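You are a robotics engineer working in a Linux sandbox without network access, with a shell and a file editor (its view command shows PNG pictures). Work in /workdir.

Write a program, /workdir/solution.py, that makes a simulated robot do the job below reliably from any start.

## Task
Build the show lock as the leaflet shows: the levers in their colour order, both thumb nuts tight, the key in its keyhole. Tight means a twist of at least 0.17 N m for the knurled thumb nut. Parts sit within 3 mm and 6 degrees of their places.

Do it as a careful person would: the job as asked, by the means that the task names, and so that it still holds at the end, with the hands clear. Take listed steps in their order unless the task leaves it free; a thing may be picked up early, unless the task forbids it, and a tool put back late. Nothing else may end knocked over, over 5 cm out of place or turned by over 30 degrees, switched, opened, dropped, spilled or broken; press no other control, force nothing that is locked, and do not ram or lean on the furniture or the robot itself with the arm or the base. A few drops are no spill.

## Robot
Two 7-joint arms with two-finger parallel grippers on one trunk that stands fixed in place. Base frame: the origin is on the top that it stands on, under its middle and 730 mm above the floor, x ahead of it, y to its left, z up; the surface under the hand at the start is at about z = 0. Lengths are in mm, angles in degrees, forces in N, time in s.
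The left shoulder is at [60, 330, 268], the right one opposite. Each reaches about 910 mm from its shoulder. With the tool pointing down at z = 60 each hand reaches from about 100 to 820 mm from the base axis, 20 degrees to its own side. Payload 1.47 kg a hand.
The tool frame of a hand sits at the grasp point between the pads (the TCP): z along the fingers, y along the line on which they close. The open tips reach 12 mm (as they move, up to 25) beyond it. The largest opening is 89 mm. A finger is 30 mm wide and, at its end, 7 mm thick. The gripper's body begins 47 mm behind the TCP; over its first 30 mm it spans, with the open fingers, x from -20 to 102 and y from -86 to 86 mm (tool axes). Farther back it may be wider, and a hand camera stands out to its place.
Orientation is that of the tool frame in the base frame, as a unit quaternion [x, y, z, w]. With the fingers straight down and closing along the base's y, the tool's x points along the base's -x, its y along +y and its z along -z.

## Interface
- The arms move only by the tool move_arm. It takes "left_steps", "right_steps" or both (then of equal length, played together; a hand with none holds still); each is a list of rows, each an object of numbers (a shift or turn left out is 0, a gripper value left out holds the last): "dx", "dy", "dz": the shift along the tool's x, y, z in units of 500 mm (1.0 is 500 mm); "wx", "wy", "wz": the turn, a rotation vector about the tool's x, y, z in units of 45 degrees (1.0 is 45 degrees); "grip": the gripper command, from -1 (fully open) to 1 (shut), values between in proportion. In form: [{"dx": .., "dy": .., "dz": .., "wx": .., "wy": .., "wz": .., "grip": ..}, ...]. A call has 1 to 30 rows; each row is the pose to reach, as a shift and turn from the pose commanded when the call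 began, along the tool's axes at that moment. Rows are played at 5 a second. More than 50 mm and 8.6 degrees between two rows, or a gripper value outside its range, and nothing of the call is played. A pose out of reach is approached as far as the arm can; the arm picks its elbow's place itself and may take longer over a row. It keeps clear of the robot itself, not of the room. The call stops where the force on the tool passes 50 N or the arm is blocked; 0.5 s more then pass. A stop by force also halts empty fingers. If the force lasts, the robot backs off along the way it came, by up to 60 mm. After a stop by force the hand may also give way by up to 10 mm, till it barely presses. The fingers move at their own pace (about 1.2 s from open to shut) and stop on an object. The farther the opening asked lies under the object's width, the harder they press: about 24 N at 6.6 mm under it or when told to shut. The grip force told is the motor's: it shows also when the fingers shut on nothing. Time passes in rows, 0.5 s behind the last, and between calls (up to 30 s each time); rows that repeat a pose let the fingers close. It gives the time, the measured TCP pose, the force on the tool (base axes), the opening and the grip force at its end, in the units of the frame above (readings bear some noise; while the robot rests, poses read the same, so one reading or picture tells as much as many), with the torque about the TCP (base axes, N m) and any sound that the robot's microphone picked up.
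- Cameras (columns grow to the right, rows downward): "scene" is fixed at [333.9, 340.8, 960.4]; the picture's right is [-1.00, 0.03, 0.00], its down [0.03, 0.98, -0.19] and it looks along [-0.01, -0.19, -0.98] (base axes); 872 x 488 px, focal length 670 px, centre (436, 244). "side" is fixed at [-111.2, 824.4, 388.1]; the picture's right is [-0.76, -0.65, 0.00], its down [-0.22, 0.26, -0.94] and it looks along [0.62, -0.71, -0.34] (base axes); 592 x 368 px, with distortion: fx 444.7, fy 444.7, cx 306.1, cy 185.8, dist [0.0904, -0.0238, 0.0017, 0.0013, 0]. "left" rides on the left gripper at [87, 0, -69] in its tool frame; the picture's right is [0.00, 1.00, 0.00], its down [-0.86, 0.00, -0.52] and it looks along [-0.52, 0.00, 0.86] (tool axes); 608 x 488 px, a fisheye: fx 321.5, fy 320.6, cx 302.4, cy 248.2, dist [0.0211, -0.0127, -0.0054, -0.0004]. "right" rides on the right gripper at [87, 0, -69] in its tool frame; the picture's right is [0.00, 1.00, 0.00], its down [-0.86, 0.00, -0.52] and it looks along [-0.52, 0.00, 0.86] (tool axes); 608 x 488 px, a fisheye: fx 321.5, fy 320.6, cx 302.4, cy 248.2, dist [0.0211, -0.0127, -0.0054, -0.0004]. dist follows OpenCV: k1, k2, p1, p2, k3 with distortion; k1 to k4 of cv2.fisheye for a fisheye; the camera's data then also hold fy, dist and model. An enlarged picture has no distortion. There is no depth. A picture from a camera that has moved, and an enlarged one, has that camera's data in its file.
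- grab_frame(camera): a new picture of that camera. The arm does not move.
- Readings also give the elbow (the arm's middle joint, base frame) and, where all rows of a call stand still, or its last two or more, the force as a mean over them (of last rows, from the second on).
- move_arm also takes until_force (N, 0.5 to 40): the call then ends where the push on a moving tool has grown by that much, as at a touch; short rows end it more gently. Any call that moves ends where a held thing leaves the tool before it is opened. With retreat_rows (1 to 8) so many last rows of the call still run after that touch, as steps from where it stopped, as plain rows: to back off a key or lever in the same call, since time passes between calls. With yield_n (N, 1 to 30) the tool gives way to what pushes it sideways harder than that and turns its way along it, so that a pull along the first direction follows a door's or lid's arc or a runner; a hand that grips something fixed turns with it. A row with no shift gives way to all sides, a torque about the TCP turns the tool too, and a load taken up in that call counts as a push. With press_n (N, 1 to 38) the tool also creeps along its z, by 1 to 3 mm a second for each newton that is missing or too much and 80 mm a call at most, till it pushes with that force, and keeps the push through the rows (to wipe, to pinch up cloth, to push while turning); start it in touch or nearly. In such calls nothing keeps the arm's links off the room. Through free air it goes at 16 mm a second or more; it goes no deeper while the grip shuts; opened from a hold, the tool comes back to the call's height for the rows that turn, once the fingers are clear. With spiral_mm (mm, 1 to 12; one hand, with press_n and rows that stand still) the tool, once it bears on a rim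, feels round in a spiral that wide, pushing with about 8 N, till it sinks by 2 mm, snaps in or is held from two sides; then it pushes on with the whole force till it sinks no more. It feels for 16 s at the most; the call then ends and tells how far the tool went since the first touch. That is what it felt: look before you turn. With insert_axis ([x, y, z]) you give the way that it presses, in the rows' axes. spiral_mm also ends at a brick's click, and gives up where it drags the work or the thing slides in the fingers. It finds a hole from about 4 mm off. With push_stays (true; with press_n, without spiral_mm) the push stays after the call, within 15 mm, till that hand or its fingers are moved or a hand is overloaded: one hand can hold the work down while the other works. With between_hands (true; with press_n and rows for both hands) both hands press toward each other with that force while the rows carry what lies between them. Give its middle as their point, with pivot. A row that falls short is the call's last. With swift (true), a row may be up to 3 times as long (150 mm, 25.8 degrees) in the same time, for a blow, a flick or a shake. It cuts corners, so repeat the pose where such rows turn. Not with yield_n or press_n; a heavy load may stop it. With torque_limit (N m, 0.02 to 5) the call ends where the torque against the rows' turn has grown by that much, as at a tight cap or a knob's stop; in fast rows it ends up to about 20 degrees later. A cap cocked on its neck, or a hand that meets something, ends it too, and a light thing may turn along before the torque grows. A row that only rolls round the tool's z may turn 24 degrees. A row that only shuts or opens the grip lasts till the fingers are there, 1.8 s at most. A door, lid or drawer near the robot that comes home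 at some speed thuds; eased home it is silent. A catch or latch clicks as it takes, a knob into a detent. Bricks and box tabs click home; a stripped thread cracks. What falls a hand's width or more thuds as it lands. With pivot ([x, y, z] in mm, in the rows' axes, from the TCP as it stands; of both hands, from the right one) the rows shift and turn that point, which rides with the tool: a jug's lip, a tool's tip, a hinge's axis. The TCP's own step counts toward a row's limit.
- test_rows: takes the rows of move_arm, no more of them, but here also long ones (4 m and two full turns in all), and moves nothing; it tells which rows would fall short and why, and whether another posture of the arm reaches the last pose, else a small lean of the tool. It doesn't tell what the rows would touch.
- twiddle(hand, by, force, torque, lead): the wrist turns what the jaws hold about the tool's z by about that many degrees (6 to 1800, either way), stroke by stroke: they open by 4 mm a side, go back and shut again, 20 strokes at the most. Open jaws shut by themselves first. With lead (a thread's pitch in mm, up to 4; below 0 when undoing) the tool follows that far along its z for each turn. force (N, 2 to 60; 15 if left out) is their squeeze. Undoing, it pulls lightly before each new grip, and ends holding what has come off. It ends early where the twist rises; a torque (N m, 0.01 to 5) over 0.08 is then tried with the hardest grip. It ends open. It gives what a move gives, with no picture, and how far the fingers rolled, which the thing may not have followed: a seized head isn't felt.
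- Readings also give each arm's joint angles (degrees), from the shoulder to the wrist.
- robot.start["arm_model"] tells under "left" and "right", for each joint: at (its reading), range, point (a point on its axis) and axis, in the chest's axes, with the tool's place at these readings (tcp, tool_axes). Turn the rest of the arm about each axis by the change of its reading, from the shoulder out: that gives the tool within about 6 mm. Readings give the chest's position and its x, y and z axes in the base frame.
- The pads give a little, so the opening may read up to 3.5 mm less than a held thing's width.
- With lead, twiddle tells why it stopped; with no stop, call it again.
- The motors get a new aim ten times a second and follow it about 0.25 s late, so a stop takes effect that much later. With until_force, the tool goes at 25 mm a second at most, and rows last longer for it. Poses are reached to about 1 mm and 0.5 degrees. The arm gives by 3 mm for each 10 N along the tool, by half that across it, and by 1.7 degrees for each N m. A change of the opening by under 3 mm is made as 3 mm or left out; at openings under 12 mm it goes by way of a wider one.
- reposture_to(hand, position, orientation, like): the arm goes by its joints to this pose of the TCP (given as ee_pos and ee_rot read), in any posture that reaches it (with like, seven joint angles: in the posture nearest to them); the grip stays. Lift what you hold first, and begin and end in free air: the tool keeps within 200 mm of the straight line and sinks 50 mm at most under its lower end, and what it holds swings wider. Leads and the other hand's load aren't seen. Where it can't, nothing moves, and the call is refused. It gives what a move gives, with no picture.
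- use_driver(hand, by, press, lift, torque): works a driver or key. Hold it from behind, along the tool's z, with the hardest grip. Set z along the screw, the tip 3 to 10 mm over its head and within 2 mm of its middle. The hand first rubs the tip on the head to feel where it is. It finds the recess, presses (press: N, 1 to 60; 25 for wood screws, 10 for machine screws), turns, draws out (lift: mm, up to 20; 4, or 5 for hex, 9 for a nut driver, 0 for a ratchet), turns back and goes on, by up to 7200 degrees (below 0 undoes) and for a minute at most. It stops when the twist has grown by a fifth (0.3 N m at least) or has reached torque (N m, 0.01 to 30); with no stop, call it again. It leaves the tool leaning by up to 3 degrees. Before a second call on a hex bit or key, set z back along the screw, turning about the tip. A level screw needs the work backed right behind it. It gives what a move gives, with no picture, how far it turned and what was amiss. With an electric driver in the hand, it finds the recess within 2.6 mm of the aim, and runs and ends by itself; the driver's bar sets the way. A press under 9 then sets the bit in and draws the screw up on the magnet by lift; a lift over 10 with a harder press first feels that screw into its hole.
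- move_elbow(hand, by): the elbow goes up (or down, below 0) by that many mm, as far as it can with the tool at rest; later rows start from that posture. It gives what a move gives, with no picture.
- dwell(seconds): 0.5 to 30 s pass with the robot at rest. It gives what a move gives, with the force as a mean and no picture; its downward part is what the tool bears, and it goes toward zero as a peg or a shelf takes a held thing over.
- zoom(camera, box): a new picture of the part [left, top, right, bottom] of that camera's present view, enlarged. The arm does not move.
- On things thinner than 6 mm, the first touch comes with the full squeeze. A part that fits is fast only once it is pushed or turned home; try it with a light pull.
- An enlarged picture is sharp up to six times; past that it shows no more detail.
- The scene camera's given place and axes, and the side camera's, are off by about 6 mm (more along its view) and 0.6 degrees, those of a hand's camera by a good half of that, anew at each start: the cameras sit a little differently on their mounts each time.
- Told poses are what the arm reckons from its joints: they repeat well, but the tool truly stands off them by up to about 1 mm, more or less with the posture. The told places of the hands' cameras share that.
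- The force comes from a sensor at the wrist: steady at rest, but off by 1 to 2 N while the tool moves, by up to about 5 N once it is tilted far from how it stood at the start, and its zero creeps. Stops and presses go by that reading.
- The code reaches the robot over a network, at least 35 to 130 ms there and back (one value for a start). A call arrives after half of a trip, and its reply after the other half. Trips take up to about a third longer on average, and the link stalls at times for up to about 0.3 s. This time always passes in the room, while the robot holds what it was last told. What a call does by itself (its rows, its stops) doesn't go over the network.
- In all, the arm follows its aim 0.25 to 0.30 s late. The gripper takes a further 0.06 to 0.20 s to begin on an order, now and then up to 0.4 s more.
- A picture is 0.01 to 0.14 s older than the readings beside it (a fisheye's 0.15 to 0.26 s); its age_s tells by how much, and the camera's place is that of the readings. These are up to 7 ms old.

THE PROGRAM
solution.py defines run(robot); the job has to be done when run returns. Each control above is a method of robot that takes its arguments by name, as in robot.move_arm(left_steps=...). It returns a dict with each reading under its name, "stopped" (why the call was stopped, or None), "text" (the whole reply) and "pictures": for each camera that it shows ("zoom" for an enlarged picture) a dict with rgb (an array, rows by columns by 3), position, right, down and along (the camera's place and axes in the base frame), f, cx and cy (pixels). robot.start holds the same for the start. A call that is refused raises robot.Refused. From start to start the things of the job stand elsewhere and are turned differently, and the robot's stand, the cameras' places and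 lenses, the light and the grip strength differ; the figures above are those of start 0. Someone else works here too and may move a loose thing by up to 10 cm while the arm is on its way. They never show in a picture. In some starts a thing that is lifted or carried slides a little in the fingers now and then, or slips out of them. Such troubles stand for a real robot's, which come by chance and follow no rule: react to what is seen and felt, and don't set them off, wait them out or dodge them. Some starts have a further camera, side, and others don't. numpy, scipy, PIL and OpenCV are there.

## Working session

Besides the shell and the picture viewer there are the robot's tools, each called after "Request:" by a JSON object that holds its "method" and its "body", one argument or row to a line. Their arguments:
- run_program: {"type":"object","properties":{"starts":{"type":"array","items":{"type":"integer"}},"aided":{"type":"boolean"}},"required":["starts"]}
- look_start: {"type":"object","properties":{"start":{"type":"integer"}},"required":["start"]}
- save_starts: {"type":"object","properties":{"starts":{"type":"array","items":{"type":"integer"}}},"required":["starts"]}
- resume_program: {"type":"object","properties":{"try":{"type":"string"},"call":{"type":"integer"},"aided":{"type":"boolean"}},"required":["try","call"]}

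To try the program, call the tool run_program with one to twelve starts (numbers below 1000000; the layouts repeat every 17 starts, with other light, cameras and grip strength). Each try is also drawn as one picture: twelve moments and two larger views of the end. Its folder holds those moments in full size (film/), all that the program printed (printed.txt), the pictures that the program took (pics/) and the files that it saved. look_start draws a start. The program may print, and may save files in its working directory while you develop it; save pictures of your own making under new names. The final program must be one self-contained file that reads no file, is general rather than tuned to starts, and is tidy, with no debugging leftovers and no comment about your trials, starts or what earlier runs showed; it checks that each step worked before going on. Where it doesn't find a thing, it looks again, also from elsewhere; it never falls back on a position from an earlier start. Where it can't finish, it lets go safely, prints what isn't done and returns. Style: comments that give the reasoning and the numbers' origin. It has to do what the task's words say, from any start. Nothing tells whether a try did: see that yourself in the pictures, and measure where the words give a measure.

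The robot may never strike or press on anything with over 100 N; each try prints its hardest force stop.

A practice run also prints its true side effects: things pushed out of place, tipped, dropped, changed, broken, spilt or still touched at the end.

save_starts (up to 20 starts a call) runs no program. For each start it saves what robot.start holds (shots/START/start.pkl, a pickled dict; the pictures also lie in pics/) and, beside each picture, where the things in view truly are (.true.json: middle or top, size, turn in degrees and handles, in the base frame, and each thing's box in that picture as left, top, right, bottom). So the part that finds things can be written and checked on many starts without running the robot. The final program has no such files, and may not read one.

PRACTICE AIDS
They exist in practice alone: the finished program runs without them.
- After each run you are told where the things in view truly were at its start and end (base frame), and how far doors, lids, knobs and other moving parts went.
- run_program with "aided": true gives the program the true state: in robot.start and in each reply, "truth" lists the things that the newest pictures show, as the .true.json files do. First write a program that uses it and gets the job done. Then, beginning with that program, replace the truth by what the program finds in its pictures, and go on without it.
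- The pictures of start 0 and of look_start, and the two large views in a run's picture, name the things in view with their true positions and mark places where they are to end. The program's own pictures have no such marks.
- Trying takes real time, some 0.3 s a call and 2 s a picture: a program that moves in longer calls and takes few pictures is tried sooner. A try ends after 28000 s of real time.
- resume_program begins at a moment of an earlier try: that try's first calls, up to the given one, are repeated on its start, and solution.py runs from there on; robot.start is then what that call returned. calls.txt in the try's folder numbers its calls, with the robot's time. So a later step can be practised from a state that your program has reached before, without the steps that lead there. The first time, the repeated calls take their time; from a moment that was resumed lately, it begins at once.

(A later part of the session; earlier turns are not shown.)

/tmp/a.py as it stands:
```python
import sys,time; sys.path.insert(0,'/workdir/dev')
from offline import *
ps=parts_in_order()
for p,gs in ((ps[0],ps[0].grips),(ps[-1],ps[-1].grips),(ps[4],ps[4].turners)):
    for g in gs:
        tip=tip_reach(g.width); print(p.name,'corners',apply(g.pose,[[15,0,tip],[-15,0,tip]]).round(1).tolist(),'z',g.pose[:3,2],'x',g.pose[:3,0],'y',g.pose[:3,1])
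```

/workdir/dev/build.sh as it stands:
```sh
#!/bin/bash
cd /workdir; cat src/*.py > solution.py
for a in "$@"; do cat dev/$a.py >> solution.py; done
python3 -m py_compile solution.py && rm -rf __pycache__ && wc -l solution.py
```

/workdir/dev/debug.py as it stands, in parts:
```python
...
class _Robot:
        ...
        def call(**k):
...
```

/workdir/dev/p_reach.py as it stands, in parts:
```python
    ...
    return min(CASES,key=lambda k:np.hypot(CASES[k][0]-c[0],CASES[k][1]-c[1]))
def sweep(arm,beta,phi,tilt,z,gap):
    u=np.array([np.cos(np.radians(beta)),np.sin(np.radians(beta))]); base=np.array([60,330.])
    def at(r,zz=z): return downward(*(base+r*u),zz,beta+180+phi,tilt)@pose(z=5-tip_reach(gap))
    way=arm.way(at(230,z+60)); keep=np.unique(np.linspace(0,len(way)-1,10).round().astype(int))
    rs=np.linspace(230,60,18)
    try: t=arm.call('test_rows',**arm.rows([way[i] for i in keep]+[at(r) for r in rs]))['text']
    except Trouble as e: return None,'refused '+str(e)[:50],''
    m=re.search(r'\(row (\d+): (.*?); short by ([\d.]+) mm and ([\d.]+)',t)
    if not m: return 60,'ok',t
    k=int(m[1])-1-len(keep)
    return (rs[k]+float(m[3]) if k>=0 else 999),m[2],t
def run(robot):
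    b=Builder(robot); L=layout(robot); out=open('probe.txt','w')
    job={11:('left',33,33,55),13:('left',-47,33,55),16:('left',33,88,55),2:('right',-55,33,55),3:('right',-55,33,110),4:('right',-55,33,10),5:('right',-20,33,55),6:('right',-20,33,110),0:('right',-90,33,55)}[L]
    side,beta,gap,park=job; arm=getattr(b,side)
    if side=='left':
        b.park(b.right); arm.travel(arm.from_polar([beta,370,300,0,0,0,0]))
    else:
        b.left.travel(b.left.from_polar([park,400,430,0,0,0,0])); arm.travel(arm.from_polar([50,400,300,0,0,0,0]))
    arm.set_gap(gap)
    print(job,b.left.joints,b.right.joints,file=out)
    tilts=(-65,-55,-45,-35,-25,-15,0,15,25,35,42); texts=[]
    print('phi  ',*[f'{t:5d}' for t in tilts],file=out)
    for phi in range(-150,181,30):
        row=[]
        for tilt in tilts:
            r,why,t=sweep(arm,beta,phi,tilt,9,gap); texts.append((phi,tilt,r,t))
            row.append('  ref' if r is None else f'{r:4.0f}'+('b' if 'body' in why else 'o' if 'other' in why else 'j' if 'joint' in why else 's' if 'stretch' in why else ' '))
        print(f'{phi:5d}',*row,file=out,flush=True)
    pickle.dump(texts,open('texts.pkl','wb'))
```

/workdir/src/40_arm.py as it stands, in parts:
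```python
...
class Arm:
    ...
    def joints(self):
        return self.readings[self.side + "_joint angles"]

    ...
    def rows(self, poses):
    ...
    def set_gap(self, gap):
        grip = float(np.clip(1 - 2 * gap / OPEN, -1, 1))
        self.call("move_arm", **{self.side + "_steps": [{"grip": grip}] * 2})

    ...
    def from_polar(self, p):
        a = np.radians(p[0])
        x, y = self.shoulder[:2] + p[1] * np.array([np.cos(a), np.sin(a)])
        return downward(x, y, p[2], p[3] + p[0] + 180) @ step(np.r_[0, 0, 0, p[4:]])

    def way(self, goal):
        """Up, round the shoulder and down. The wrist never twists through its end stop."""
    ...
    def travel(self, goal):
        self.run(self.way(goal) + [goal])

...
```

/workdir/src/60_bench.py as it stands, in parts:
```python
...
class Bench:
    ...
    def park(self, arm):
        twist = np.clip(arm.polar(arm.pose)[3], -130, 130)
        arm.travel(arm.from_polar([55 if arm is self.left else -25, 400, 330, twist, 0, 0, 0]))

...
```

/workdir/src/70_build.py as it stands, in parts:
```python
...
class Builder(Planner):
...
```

View /workdir/runs/015_start9/film.png

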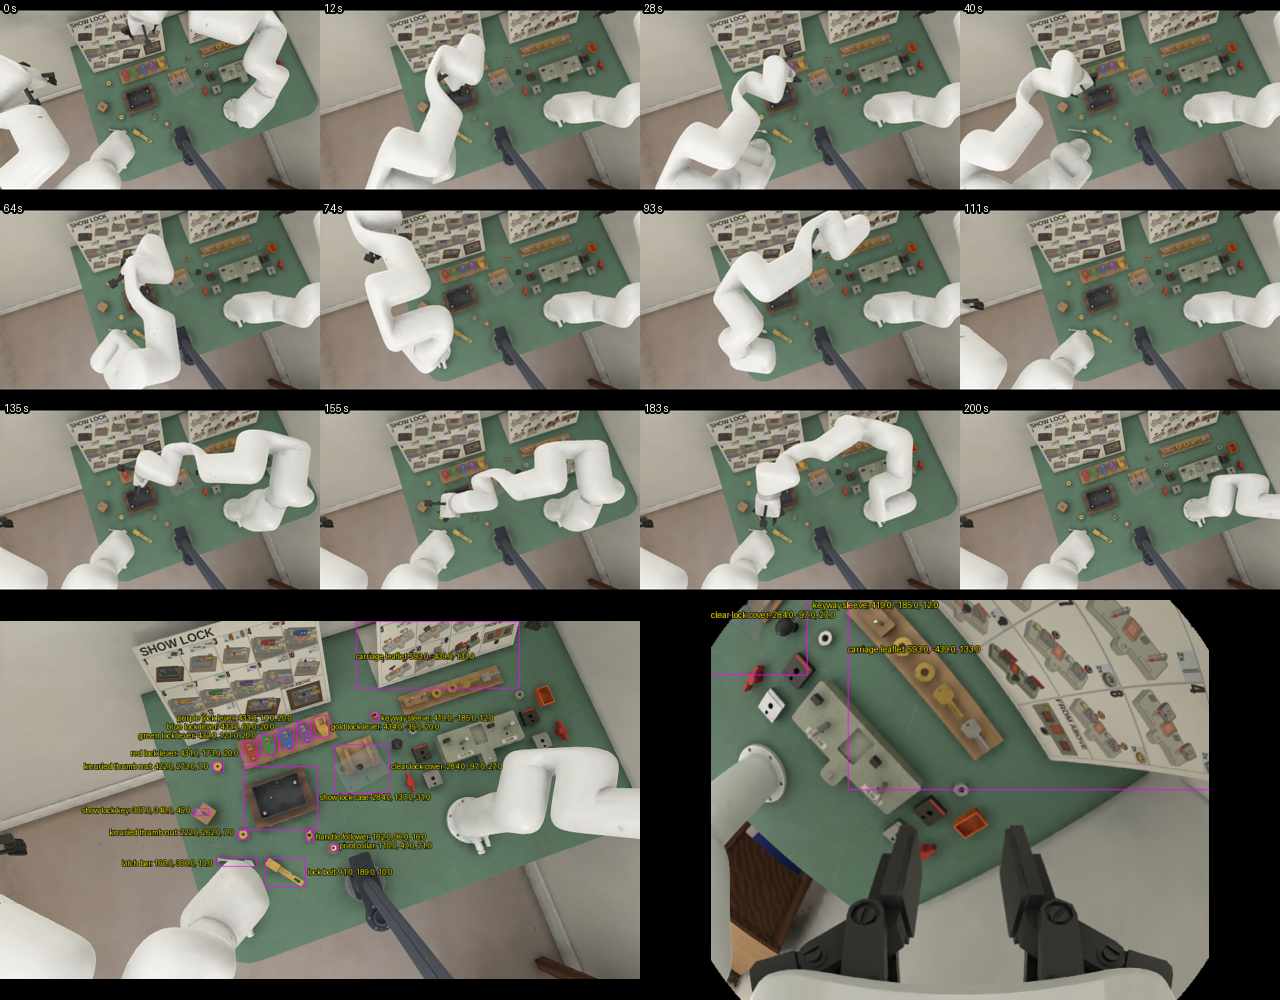

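```bash
cd /workdir
python3 - <<'EOF'
s=open('/workdir/dev/p_reach.py').read()
s=s[:s.index('def run(robot)')]
s=s.replace("def sweep(arm,beta,phi,tilt,z,gap):","def sweep(arm,beta,phi,tilt,z,gap,grip=None):").replace("try: t=arm.call('test_rows',**arm.rows([way[i] for i in keep]+[at(r) for r in rs]))['text']","rows=arm.rows([way[i] for i in keep]+[at(r) for r in rs])\n    if grip is not None: [r.update(grip=grip) for r in rows[arm.side+'_steps']]\n    try: t=arm.call('test_rows',**rows)['text']")
s+='''
def repo(arm,like):
    T=arm.pose; t=arm.call('dwell',seconds=0.5)['time_s']
    r=arm.call('reposture_to',hand=arm.side,position=T[:3,3].tolist(),orientation=Rotation.from_matrix(T[:3,:3]).as_quat().tolist(),like=[float(v) for v in like])
    print('repo',like,'->',arm.joints,np.round(arm.readings[arm.side+'_elbow']),round(r['time_s']-t,1),'s')
def run(robot):
    b=Builder(robot); L,R=b.left,b.right
    b.park(R); L.travel(L.from_polar([33,370,300,0,0,0,0]))
    print('open',[sweep(L,33,0,35,9,33,g)[0] for g in (None,-1,0.25,1)])
    L.set_gap(33); print('33',[sweep(L,33,0,35,9,33,g)[0] for g in (None,-1,0.25,1)])
    b.park(L); R.travel(R.from_polar([55,400,300,0,0,0,0])); repo(R,[55,-20,0,120,0,75,0]); R.set_gap(33)
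    for j1 in (-55,-100,-135,-165):
        repo(L,[j1,-15,-55-j1,116,0,80,L.joints[6]])
        for phi in (0,90,-90):
            print(j1,phi,[(lambda r:f'{r[0]:.0f}{"o" if "other" in r[1] else "b" if "body" in r[1] else "?"}')(sweep(R,beta,phi,0,30,33)) for beta in (-80,-60,-40,-20,0,20)])
    repo(L,[-55,-15,0,116,0,80,L.joints[6]])
'''
open('/workdir/dev/p_reach2.py','w').write(s)
EOF
dev/build.sh p_reach2
```

```text
1928 solution.py
```

Request:
{"method": "run_program", "body": {
  "starts": [11],
  "aided": true
}}

```text
start 11: the program ran to its end; ended at 47 s after 99 calls; force stops 0; side effects: none; picture: runs/017_start11/film.png
truly, at the start (base frame, mm): show lock case middle [355.0, 130.0, 31.0], turned 90.0 degrees; lock bolt middle [203.0, -6.0, 10.0], turned 99.0 degrees; red lock lever middle [478.0, 215.0, 20.0], turned 0.0 degrees; blue lock lever middle [478.0, 111.0, 20.0], turned 0.0 degrees; gold lock lever middle [478.0, 7.0, 20.0], turned 0.0 degrees; green lock lever middle [478.0, 163.0, 20.0], turned 0.0 degrees; purple lock lever middle [478.0, 59.0, 20.0], turned 0.0 degrees; pivot collar middle [139.0, 90.0, 21.0], turned -122.0 degrees; latch bar middle [293.0, 307.0, 10.0], turned 69.0 degrees; handle follower middle [265.0, -164.0, 16.0], turned 115.0 degrees; keyway sleeve middle [275.0, -42.0, 12.0], turned -8.0 degrees; clear lock cover middle [413.0, -75.0, 30.0], turned 50.0 degrees; show lock key middle [437.0, 320.0, 45.0], turned -119.0 degrees; knurled thumb nut middle [193.0, 110.0, 7.0], turned -60.0 degrees; knurled thumb nut middle [362.0, 257.0, 7.0], turned -20.0 degrees; key block middle [434.0, 321.0, 15.0], turned -119.0 degrees
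truly, at the end (base frame, mm): show lock case middle [355.0, 130.0, 31.0], turned 90.0 degrees; lock bolt middle [203.0, -6.0, 10.0], turned 99.0 degrees; red lock lever middle [478.0, 215.0, 20.0], turned 0.0 degrees; blue lock lever middle [478.0, 111.0, 20.0], turned 0.0 degrees; gold lock lever middle [478.0, 7.0, 20.0], turned 0.0 degrees; green lock lever middle [478.0, 163.0, 20.0], turned 0.0 degrees; purple lock lever middle [478.0, 59.0, 20.0], turned 0.0 degrees; pivot collar middle [139.0, 90.0, 21.0], turned -122.0 degrees; latch bar middle [293.0, 307.0, 10.0], turned 69.0 degrees; handle follower middle [265.0, -164.0, 16.0], turned 115.0 degrees; keyway sleeve middle [275.0, -42.0, 12.0], turned -8.0 degrees; clear lock cover middle [413.0, -75.0, 30.0], turned 50.0 degrees; show lock key middle [437.0, 320.0, 45.0], turned -119.0 degrees; knurled thumb nut middle [193.0, 110.0, 7.0], turned -60.0 degrees; knurled thumb nut middle [362.0, 257.0, 7.0], turned -20.0 degrees; cover rest middle [399.0, -101.0, 9.0], turned -80.0 degrees
open [np.float64(75.0), np.float64(75.0), np.float64(75.0), np.float64(75.0)]
33 [np.float64(84.0), np.float64(84.0), np.float64(84.0), np.float64(84.0)]
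repo [55, -20, 0, 120, 0, 75, 0] -> [53.0, -15.3, 1.9, 121.2, 0.0, 74.1, -0.3] [  43. -350.  564.] 1.5 s
repo [-55, -15, 0, 116, 0, 80, 5.0] -> [-50.4, -15.3, -3.8, 116.0, -1.3, 79.4, 1.2] [ 40. 311. 564.] 1.1 s
-55 0 ['155o', '174o', '181o', '178o', '170o', '999?']
-55 90 ['156o', '174o', '181o', '176o', '170o', '999?']
-55 -90 ['155o', '174o', '181o', '190o', '200o', '999?']
repo [-100, -15, 45, 116, 0, 80, 1.2] -> [-94.0, -18.8, 32.9, 115.7, 10.1, 80.5, -9.0] [ 92. 279. 560.] 1.5 s
-100 0 ['120o', '145o', '160o', '176o', '197o', '999?']
-100 90 ['131o', '145o', '160o', '176o', '195o', '999?']
-100 -90 ['131b', '145o', '160o', '175o', '200o', '999?']
repo [-135, -15, 80, 116, 0, 80, -9.0] -> [-96.4, -19.3, 34.8, 115.6, 10.9, 80.7, -9.7] [ 96. 278. 559.] 0.9 s
-135 0 ['120o', '143o', '160o', '174o', '195o', '999?']
-135 90 ['131o', '143o', '160o', '174o', '192o', '999?']
-135 -90 ['131b', '143o', '160o', '172o', '199o', '999?']
repo [-165, -15, 110, 116, 0, 80, -9.7] -> [-149.7, 44.5, 121.4, 112.8, -36.6, 93.6, 33.3] [-78. 462. 496.] 2.7 s
-165 0 ['119o', '120o', '125b', '128b', '130b', '999?']
-165 90 ['131b', '136b', '142b', '146b', '147b', '999?']
-165 -90 ['131b', '136b', '142b', '146b', '147b', '999?']
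repo [-55, -15, 0, 116, 0, 80, 33.3] -> [-31.4, -16.1, -20.3, 115.4, -5.6, 80.2, 5.2] [ 22. 328. 563.] 3.5 s
```

```bash
cd /workdir && ls src dev && wc -l src/*.py && cat dev/build.sh
```

```text
dev:
above.png
build.sh
d_case.py
d_parts.py
d_parts2.py
debug.py
dims.py
e1.py
e2.py
edit.py
env.py
fix0.pkl
gather.py
lg.sh
logs.py
mkres.py
mont.py
offline.py
om.py
ortho.py
p_fine.py
p_reach.py
p_reach2.py
probe_lib.py
t1.py
t10.py
t11.py
t2.py
t3.py
t4.py
t5.py
t6.py
t7.py
t8.py
t9.py
t_col.py
t_lab.py
t_p2.py
t_patch.py
t_ring.py

src:
00_head.py
10_geometry.py
20_shapes.py
25_parts.py
30_vision.py
35_colour.py
40_arm.py
45_job.py
50_table.py
60_bench.py
65_plan.py
70_build.py
   28 src/00_head.py
   62 src/10_geometry.py
  181 src/20_shapes.py
   71 src/25_parts.py
  182 src/30_vision.py
   33 src/35_colour.py
  251 src/40_arm.py
  129 src/45_job.py
  183 src/50_table.py
  314 src/60_bench.py
  161 src/65_plan.py
  298 src/70_build.py
 1893 total
#!/bin/bash
cd /workdir; cat src/*.py > solution.py
for a in "$@"; do cat dev/$a.py >> solution.py; done
python3 -m py_compile solution.py && rm -rf __pycache__ && wc -l solution.py
```

```bash
cd /workdir && cat src/00_head.py src/10_geometry.py src/20_shapes.py src/25_parts.py
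```

```text
"""Builds the show lock as its leaflet shows.

The hand cameras do all the seeing. Each thing has an edge model; colour says where to look,
and fitting the model to an enlarged picture says exactly where it is. The cameras are first
calibrated on the lock case. Before a part goes in, the part in the fingers and the case are
measured from the same spot, so that slips and the arm's own errors cancel. Every step is
checked by touch and by sight before the next begins.

Sizes were measured on close pictures of the parts, seats on the leaflet's view from above.
"""
from collections import namedtuple
from contextlib import suppress
from dataclasses import dataclass, field
from functools import cache, cached_property
from itertools import chain, product

import cv2
import numpy as np
from numpy.linalg import inv
from scipy.optimize import least_squares
from scipy.spatial import ConvexHull
from scipy.spatial.transform import Rotation


class Trouble(Exception):
    """A step did not work out; it may be worth another attempt."""


# ---------------------------------------------------------------------------------------
# Poses: 4 x 4 matrices, millimetres and degrees
# ---------------------------------------------------------------------------------------

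UP = np.array([0.0, 0.0, 1.0])


def pose(x=0.0, y=0.0, z=0.0, yaw=0.0, pitch=0.0, roll=0.0):
    T = np.eye(4)
    T[:3, :3] = Rotation.from_euler("ZYX", [yaw, pitch, roll], degrees=True).as_matrix()
    T[:3, 3] = x, y, z
    return T


def step(v):
    """The pose of a 6-vector: a shift and a rotation vector in degrees."""
    T = np.eye(4)
    T[:3, :3] = cv2.Rodrigues(np.radians(np.asarray(v[3:], float)))[0]
    T[:3, 3] = v[:3]
    return T


def between(A, B):
    """The 6-vector that leads from A to B, in A's axes."""
    D = inv(A) @ B
    return np.r_[D[:3, 3], Rotation.from_matrix(D[:3, :3]).as_rotvec(degrees=True)]


def apply(T, points):
    return np.asarray(points, float) @ T[:3, :3].T + T[:3, 3]


def unit(v):
    return v / (np.linalg.norm(v, axis=-1, keepdims=True) + 1e-12)


def angle(a, b):
    return np.degrees(np.arccos(np.clip(unit(a) @ unit(b), -1, 1)))


def raised(T, dz):
    return pose(z=dz) @ T


def yaw_of(T):
    return np.degrees(np.arctan2(T[1, 0], T[0, 0]))


def lean_of(T):
    """Angle between the pose's z axis and straight up."""
    return angle(T[:3, 2], UP)


def wrap(angle, period=360.0):
    return (angle + period / 2) % period - period / 2


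def downward(x, y, z, yaw, tilt=0.0):
    """Tool pointing down, its camera looking toward yaw; tilt swings the fingers that way."""
    return pose(x, y, z, yaw, pitch=180 - tilt)


# ---------------------------------------------------------------------------------------
# Shapes: stacks of prisms, whose edges are matched with the pictures
# ---------------------------------------------------------------------------------------

def arc(x, y, r, a0=0.0, a1=360.0):
    a = np.radians(np.linspace(a0, a1, int(abs(a1 - a0) / 7.5) + 2))
    return np.c_[x + r * np.cos(a), y + r * np.sin(a)]


def rect(x0, x1, y0, y1, r=0.0):
    return np.vstack([arc(x1 - r, y0 + r, r, -90, 0), arc(x1 - r, y1 - r, r, 0, 90),
                      arc(x0 + r, y1 - r, r, 90, 180), arc(x0 + r, y0 + r, r, 180, 270)])


def outline(*pieces):
    return np.vstack(pieces).astype(float)


def keyhole(x, y, r, width, length):
    """A round hole with a slot that runs toward -y."""
    a = np.degrees(np.arcsin(width / 2 / r))
    return outline(arc(x, y, r, a - 90, 270 - a),
                   [x - width / 2, y - length], [x + width / 2, y - length])


def at_height(points, z):
    return np.c_[points, np.full(len(points), z)]


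def rim_edges(line, z, spacing):
    """Rows of point, tangent, outward normal and 1, which marks an edge as sharp."""
    sides = np.roll(line, -1, 0) - line
    lengths = np.linalg.norm(sides, axis=1)
    ends = np.cumsum(lengths)
    count = max(12, int(ends[-1] / spacing))
    s = (np.arange(count) + 0.5) * ends[-1] / count
    i = np.searchsorted(ends, s)
    t = sides[i] / lengths[i, None]
    xy = line[i] + t * (s - ends[i] + lengths[i])[:, None]
    return np.c_[at_height(xy, z), at_height(t, 0), at_height(t[:, ::-1] * [1, -1], 0), np.ones(count)]


def side_edges(line, z0, z1, spacing):
    """The same for lines up the sides; a blunt one shows only to an eye that grazes it."""
    line = line[np.linalg.norm(np.roll(line, -1, 0) - line, axis=1) > 1e-6]
    after = unit(np.roll(line, -1, 0) - line)
    before = np.roll(after, 1, 0)
    bend = np.linalg.norm(after - before, axis=1) / 2
    rest = np.c_[np.tile([0, 0, 1], (len(line), 1)),
                 at_height(unit(after + before)[:, ::-1] * [1, -1], 0), np.where(bend > 0.25, 1, bend)]
    return np.vstack([np.c_[at_height(line, z), rest] for z in np.arange(z0 + 0.5, z1, spacing)])


# Outlines run anticlockwise. edges names those that show well from above: top, foot, sides.
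Prism = namedtuple("Prism", "outer z0 z1 holes edges frame", defaults=((), "top", np.eye(4)))


class Shape:
    CELL = 0.25

    def __init__(self, *prisms, spacing=1.0):
        self.prisms, self.spacing = prisms, spacing
        self.blocks = [apply(p.frame, np.vstack([at_height(p.outer, p.z0), at_height(p.outer, p.z1)]))
                       for p in prisms]
        self.corners = np.vstack(self.blocks)
        self.low, self.high = self.corners.min(0), self.corners.max(0)
        self.centre = (self.low + self.high) / 2
        self.radius = np.linalg.norm(self.corners - self.centre, axis=1).max()
        self._sample_edges()
        self._fill_cells()

    def _sample_edges(self):
        found = [np.zeros((0, 13))]
        for p in self.prisms:
            holes = [h[::-1] for h in p.holes]
            rims = {"top": ([p.outer, *holes], p.z1), "foot": ([p.outer], p.z0), "under": (holes, p.z0)}
            rows = [rim_edges(line, z, self.spacing) for name, (lines, z) in rims.items()
                    if name in p.edges for line in lines]
            if "sides" in p.edges:
                rows.append(side_edges(p.outer, p.z0, p.z1, self.spacing))
            for r in rows:
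                # A probe lies just off the surface; if it can be seen, so can its edge.
                probes, R = r[:, :3] + 0.45 * r[:, 6:9] + [0, 0, 0.1], p.frame[:3, :3].T
                found.append(np.c_[apply(p.frame, r[:, :3]), r[:, 3:6] @ R, r[:, 6:9] @ R,
                                   apply(p.frame, probes), r[:, 9]])
        self.points, self.tangents, self.outward, self.probes, self.bend = np.split(
            np.vstack(found), (3, 6, 9, 12), axis=1)

    def _fill_cells(self):
        """For each cell of the plan: the heights between which there is material."""
        self.origin = self.low[:2] - 1
        width, height = ((self.high[:2] + 1 - self.origin) / self.CELL).astype(int) + 1
        self.bottom = np.full((height, width), np.inf, np.float32)
        self.top = np.full((height, width), -np.inf, np.float32)
        for p, block in zip(self.prisms, self.blocks):
            pieces = [(p.outer, p.holes, p.z0, p.z1)]
            if lean_of(p.frame) > 1:
                # A prism on its side is filled with thin upright ones, one for each of its sides.
                a, b = np.split(block, 2)
                pieces = [(q[:, :2], (), *sorted((q[0, 2], block[:, 2].mean())))
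                          for q in np.stack([a, np.roll(a, 1, 0), np.roll(b, 1, 0), b], 1)]
            for outer, holes, z0, z1 in pieces:
                mask = np.zeros((height, width), np.uint8)
                for line, value in [(outer, 1)] + [(h, 0) for h in holes]:
                    cells = np.round((line - self.origin) / self.CELL * 16).astype(np.int32)
                    cv2.fillPoly(mask, [cells], value, shift=4)
                self.bottom[mask > 0] = np.minimum(self.bottom[mask > 0], z0)
                self.top[mask > 0] = np.maximum(self.top[mask > 0], z1)

    @cached_property
    def whole(self):
        """The shape with all its edges, for when it is seen from the side or from below."""
        return Shape(*(p._replace(edges="top foot under sides") for p in self.prisms),
                     spacing=self.spacing)

    def contains(self, points):
        cells = np.round((points[..., :2] - self.origin) / self.CELL).astype(int)
        i = np.clip(cells[..., 1], 0, self.top.shape[0] - 1)
        j = np.clip(cells[..., 0], 0, self.top.shape[1] - 1)
        return (points[..., 2] > self.bottom[i, j]) & (points[..., 2] < self.top[i, j])

    def hides(self, points, eye):
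        """Which points this shape hides from the eye (both in the shape's frame)."""
        rays = eye - points
        rays[np.abs(rays) < 1e-9] = 1e-9
        a, b = (self.low - points) / rays, (self.high - points) / rays
        enter = np.maximum(np.minimum(a, b).max(1), 0)
        leave = np.minimum(np.maximum(a, b).min(1), 1)
        hidden = np.zeros(len(points), bool)
        hit = leave > enter
        t = enter[hit, None] + (leave - enter)[hit, None] * np.linspace(0.01, 0.99, 60)
        hidden[hit] = self.contains(points[hit, None] + t[..., None] * rays[hit, None]).any(1)
        return hidden

    def shows(self, eye):
        """Which of its own edge points the eye sees, and not end on."""
        rays = unit(eye - self.points)
        across = np.linalg.norm(np.cross(rays, self.tangents), axis=1)
        seen = (across > 0.3) & (np.abs((rays * self.outward).sum(1)) < 1.01 * across * self.bend[:, 0])
        seen[seen] = ~self.hides(self.probes[seen], eye)
        return seen

    @cached_property
    def balance(self):
        """Its centre of mass."""
        i, j = np.nonzero(self.top > self.bottom)
        middles = np.c_[self.origin + np.c_[j, i] * self.CELL, (self.top[i, j] + self.bottom[i, j]) / 2]
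        return np.average(middles, 0, self.top[i, j] - self.bottom[i, j])

    @cached_property
    def hull(self):
        return ConvexHull(self.corners - self.balance).equations

    def settles(self, down):
        """Which of its directions ends up pointing down if it is let go with this one down.

        It tips onto the face of its hull that lies under its centre of mass, again and again.
        """
        face = None
        while face != (face := np.argmin(self.hull[:, :3] @ down / self.hull[:, 3])):
            down = self.hull[face, :3]
        return down

    def lowest(self, T):
        return apply(T, self.corners)[:, 2].min()

    def laid(self, T, down):
        """T, turned so that this direction of the shape points down, and set on the table."""
        axis = np.cross(T[:3, :3] @ down, -UP) + [1e-9, 0, 0]
        middle = pose(*apply(T, self.centre))
        T = middle @ step(np.r_[0, 0, 0, unit(axis) * angle(T[:3, :3] @ down, -UP)]) @ inv(middle) @ T
        return raised(T, -self.lowest(T))

    def settled(self, T):
        """A measured pose, rid of small errors if it is one at rest on the table."""
        down, resting = -T[2, :3], self.settles(-T[2, :3])
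        if abs(self.lowest(T)) > 2:
            return T
        return self.laid(T, resting if angle(down, resting) < 60 / self.radius else down)


# ---------------------------------------------------------------------------------------
# The lock. The case's frame: middle of its board on the table, x toward the notched wall
# ---------------------------------------------------------------------------------------

FLOOR, RIM, COVER_TOP, STUD_TOP = 22.7, 46.7, 50.75, 62.0
PIVOT, FOLLOWER_SEAT, KEYWAY = (-22, 2), (-45, 26), (2, -27)
STUDS = (-50, -32), (50, 19.5)


def case_shape():
    wall = outline([64, -9.6], [61.1, -9.6], arc(58.7, -40.7, 2.4, 0, -90),
                   arc(-58.7, -40.7, 2.4, -90, -180), arc(-58.7, 40.7, 2.4, 180, 90),
                   arc(58.7, 40.7, 2.4, 90, 0), arc(58.7, 40.7, 5.3, 0, 90),
                   arc(-58.7, 40.7, 5.3, 90, 180), arc(-58.7, -40.7, 5.3, 180, 270),
                   arc(58.7, -40.7, 5.3, 270, 360))
    fittings = [Prism(arc(*FOLLOWER_SEAT, 9.6), FLOOR, 26.2, [arc(*FOLLOWER_SEAT, 7.8)]),
                Prism(outline(arc(*KEYWAY, 10.4, -72, 252), arc(*KEYWAY, 8.1, 247, -67)),
                      FLOOR, 26.7),
                Prism(arc(*PIVOT, 3), FLOOR, 44, edges=""),
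                Prism(arc(*PIVOT, 1.85), FLOOR, 46.5)]
    fittings += [Prism(arc(4, y, 1.15), FLOOR, 32.9) for y in (27.4, 38.6)]
    for stud in STUDS:
        fittings += [Prism(arc(*stud, 4.7), FLOOR, 46.9),
                     Prism(arc(*stud, 3), FLOOR, STUD_TOP - 1.5, edges=""),
                     Prism(arc(*stud, 2), FLOOR, STUD_TOP)]
    return Shape(Prism(rect(-84.75, 84.75, -61.75, 61.75), 0, 19.05),
                 Prism(rect(-64, 64, -46, 46, 5.3), 19.05, FLOOR, edges="foot"),
                 Prism(wall, FLOOR, RIM), Prism(rect(61.1, 64, 13.6, 25.3), FLOOR, RIM),
                 *fittings, spacing=1.5)


CASE = case_shape()
LATCH = Shape(Prism(outline([-51, -5.8], [-46.2, -5.8], [-46.2, -2.85], [23.1, -2.85],
                            [23.1, 2.85], [-46.2, 2.85], [-46.2, 5.8], [-51, 5.8]), 0, 8),
              Prism(outline([23.1, -6.7], [51, -6.7], [51, -5.1], [41, 6.7], [23.1, 6.7]), 0, 20),
              spacing=0.7)
BOLT = Shape(Prism(outline([-56, -8], arc(-20, -10, 5, 156, 24), [18.5, -8], [18.5, 8], [-56, 8]),
                   0, 3.55, [rect(-47.5, -28.5, -3.5, 3.5, 3.49)]),
             Prism(rect(18.5, 55.85, -10.8, 10.8), 0.6, 20.55, edges="top foot"),
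             Prism(rect(-5, -0.9, -2.35, 2.35), 0, 21.5), spacing=0.8)
FOLLOWER = Shape(Prism(arc(0, 0, 6.7), 0, 9.3, edges="foot"),
                 Prism(outline(arc(0, 0, 9.5, -71.3, 71.3), arc(0, 11, 3.05, 0, 180),
                               arc(0, 0, 9.5, 108.7, 251.3), arc(0, -11, 3.05, 180, 360)),
                       9.3, 16.2, edges="top foot"),
                 Prism(arc(0, 0, 6.8), 16.2, 32, [rect(-4, 4, -4, 4)]), spacing=0.5)
SLEEVE = Shape(Prism(outline(arc(0, 0, 7.5, -72.1, 252.1), arc(0, 0, 3.85, 233, -53)), 0, 23,
                     edges="top foot"), spacing=0.4)
LEVER = Shape(Prism(outline(arc(-21, 0, 8.47, 110, 250), [-4.5, -15], arc(25.9, -11.9, 3.1, -90, 0),
                            arc(25.9, 11.9, 3.1, 0, 90), [-4.5, 15]), 0, 3,
                    [arc(-21, 0, 3.48), rect(4.5, 11.45, -9.15, 5.65),
                     rect(16.5, 23.45, -9.15, 5.65)]), spacing=0.7)
COLLAR = Shape(Prism(arc(0, 0, 7.5), 0.4, 4.6, [arc(0, 0, 3.45)], "top foot"), spacing=0.4)
COVER = Shape(Prism(rect(-64, 64, -46, 46, 5.15), 0, 3.95,
                    [arc(*FOLLOWER_SEAT, 7.8), keyhole(*KEYWAY, 4.2, 5.1, 12.55),
                     *(arc(*stud, 3.72) for stud in STUDS)], "top foot"),
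              Prism(arc(-4, 10, 7), 3.95, 18.6, edges=""),
              Prism(arc(-4, 10, 8.47), 18.6, 22.05, edges="top foot"))
NUT = Shape(Prism(arc(0, 0, 7), 0, 4, [arc(0, 0, 3.15)], ""),
            Prism(arc(0, 0, 11.5), 4, 13, [arc(0, 0, 3.15)]), spacing=0.5)
KEY = Shape(Prism(arc(0, 0, 3), 0, 53, edges="foot sides"),
            Prism(rect(-1.2, 1.2, -11.7, -2), 6, 17.5, edges=""),
            Prism(arc(0, 0, 12.9), -2, 2, [arc(0, 0, 6)], "top foot under sides",
                  pose(z=64.5, pitch=90)), spacing=0.6)

# What the parts wait on: the key in a block, each lever on a rib of the rack.
BLOCK = Shape(Prism(rect(-22, 22, -22, 22, 3.2), 0, 30, [keyhole(0, 3.85, 3.6, 3.65, 12.35)]),
              spacing=0.8)
KEY_IN_BLOCK = pose(0, 4.1, 6, roll=2)
RIB = Shape(Prism(rect(-42, 42, -30, 30), 0, 10), Prism(rect(-27, 27, -7, 7), 10, 18))
```

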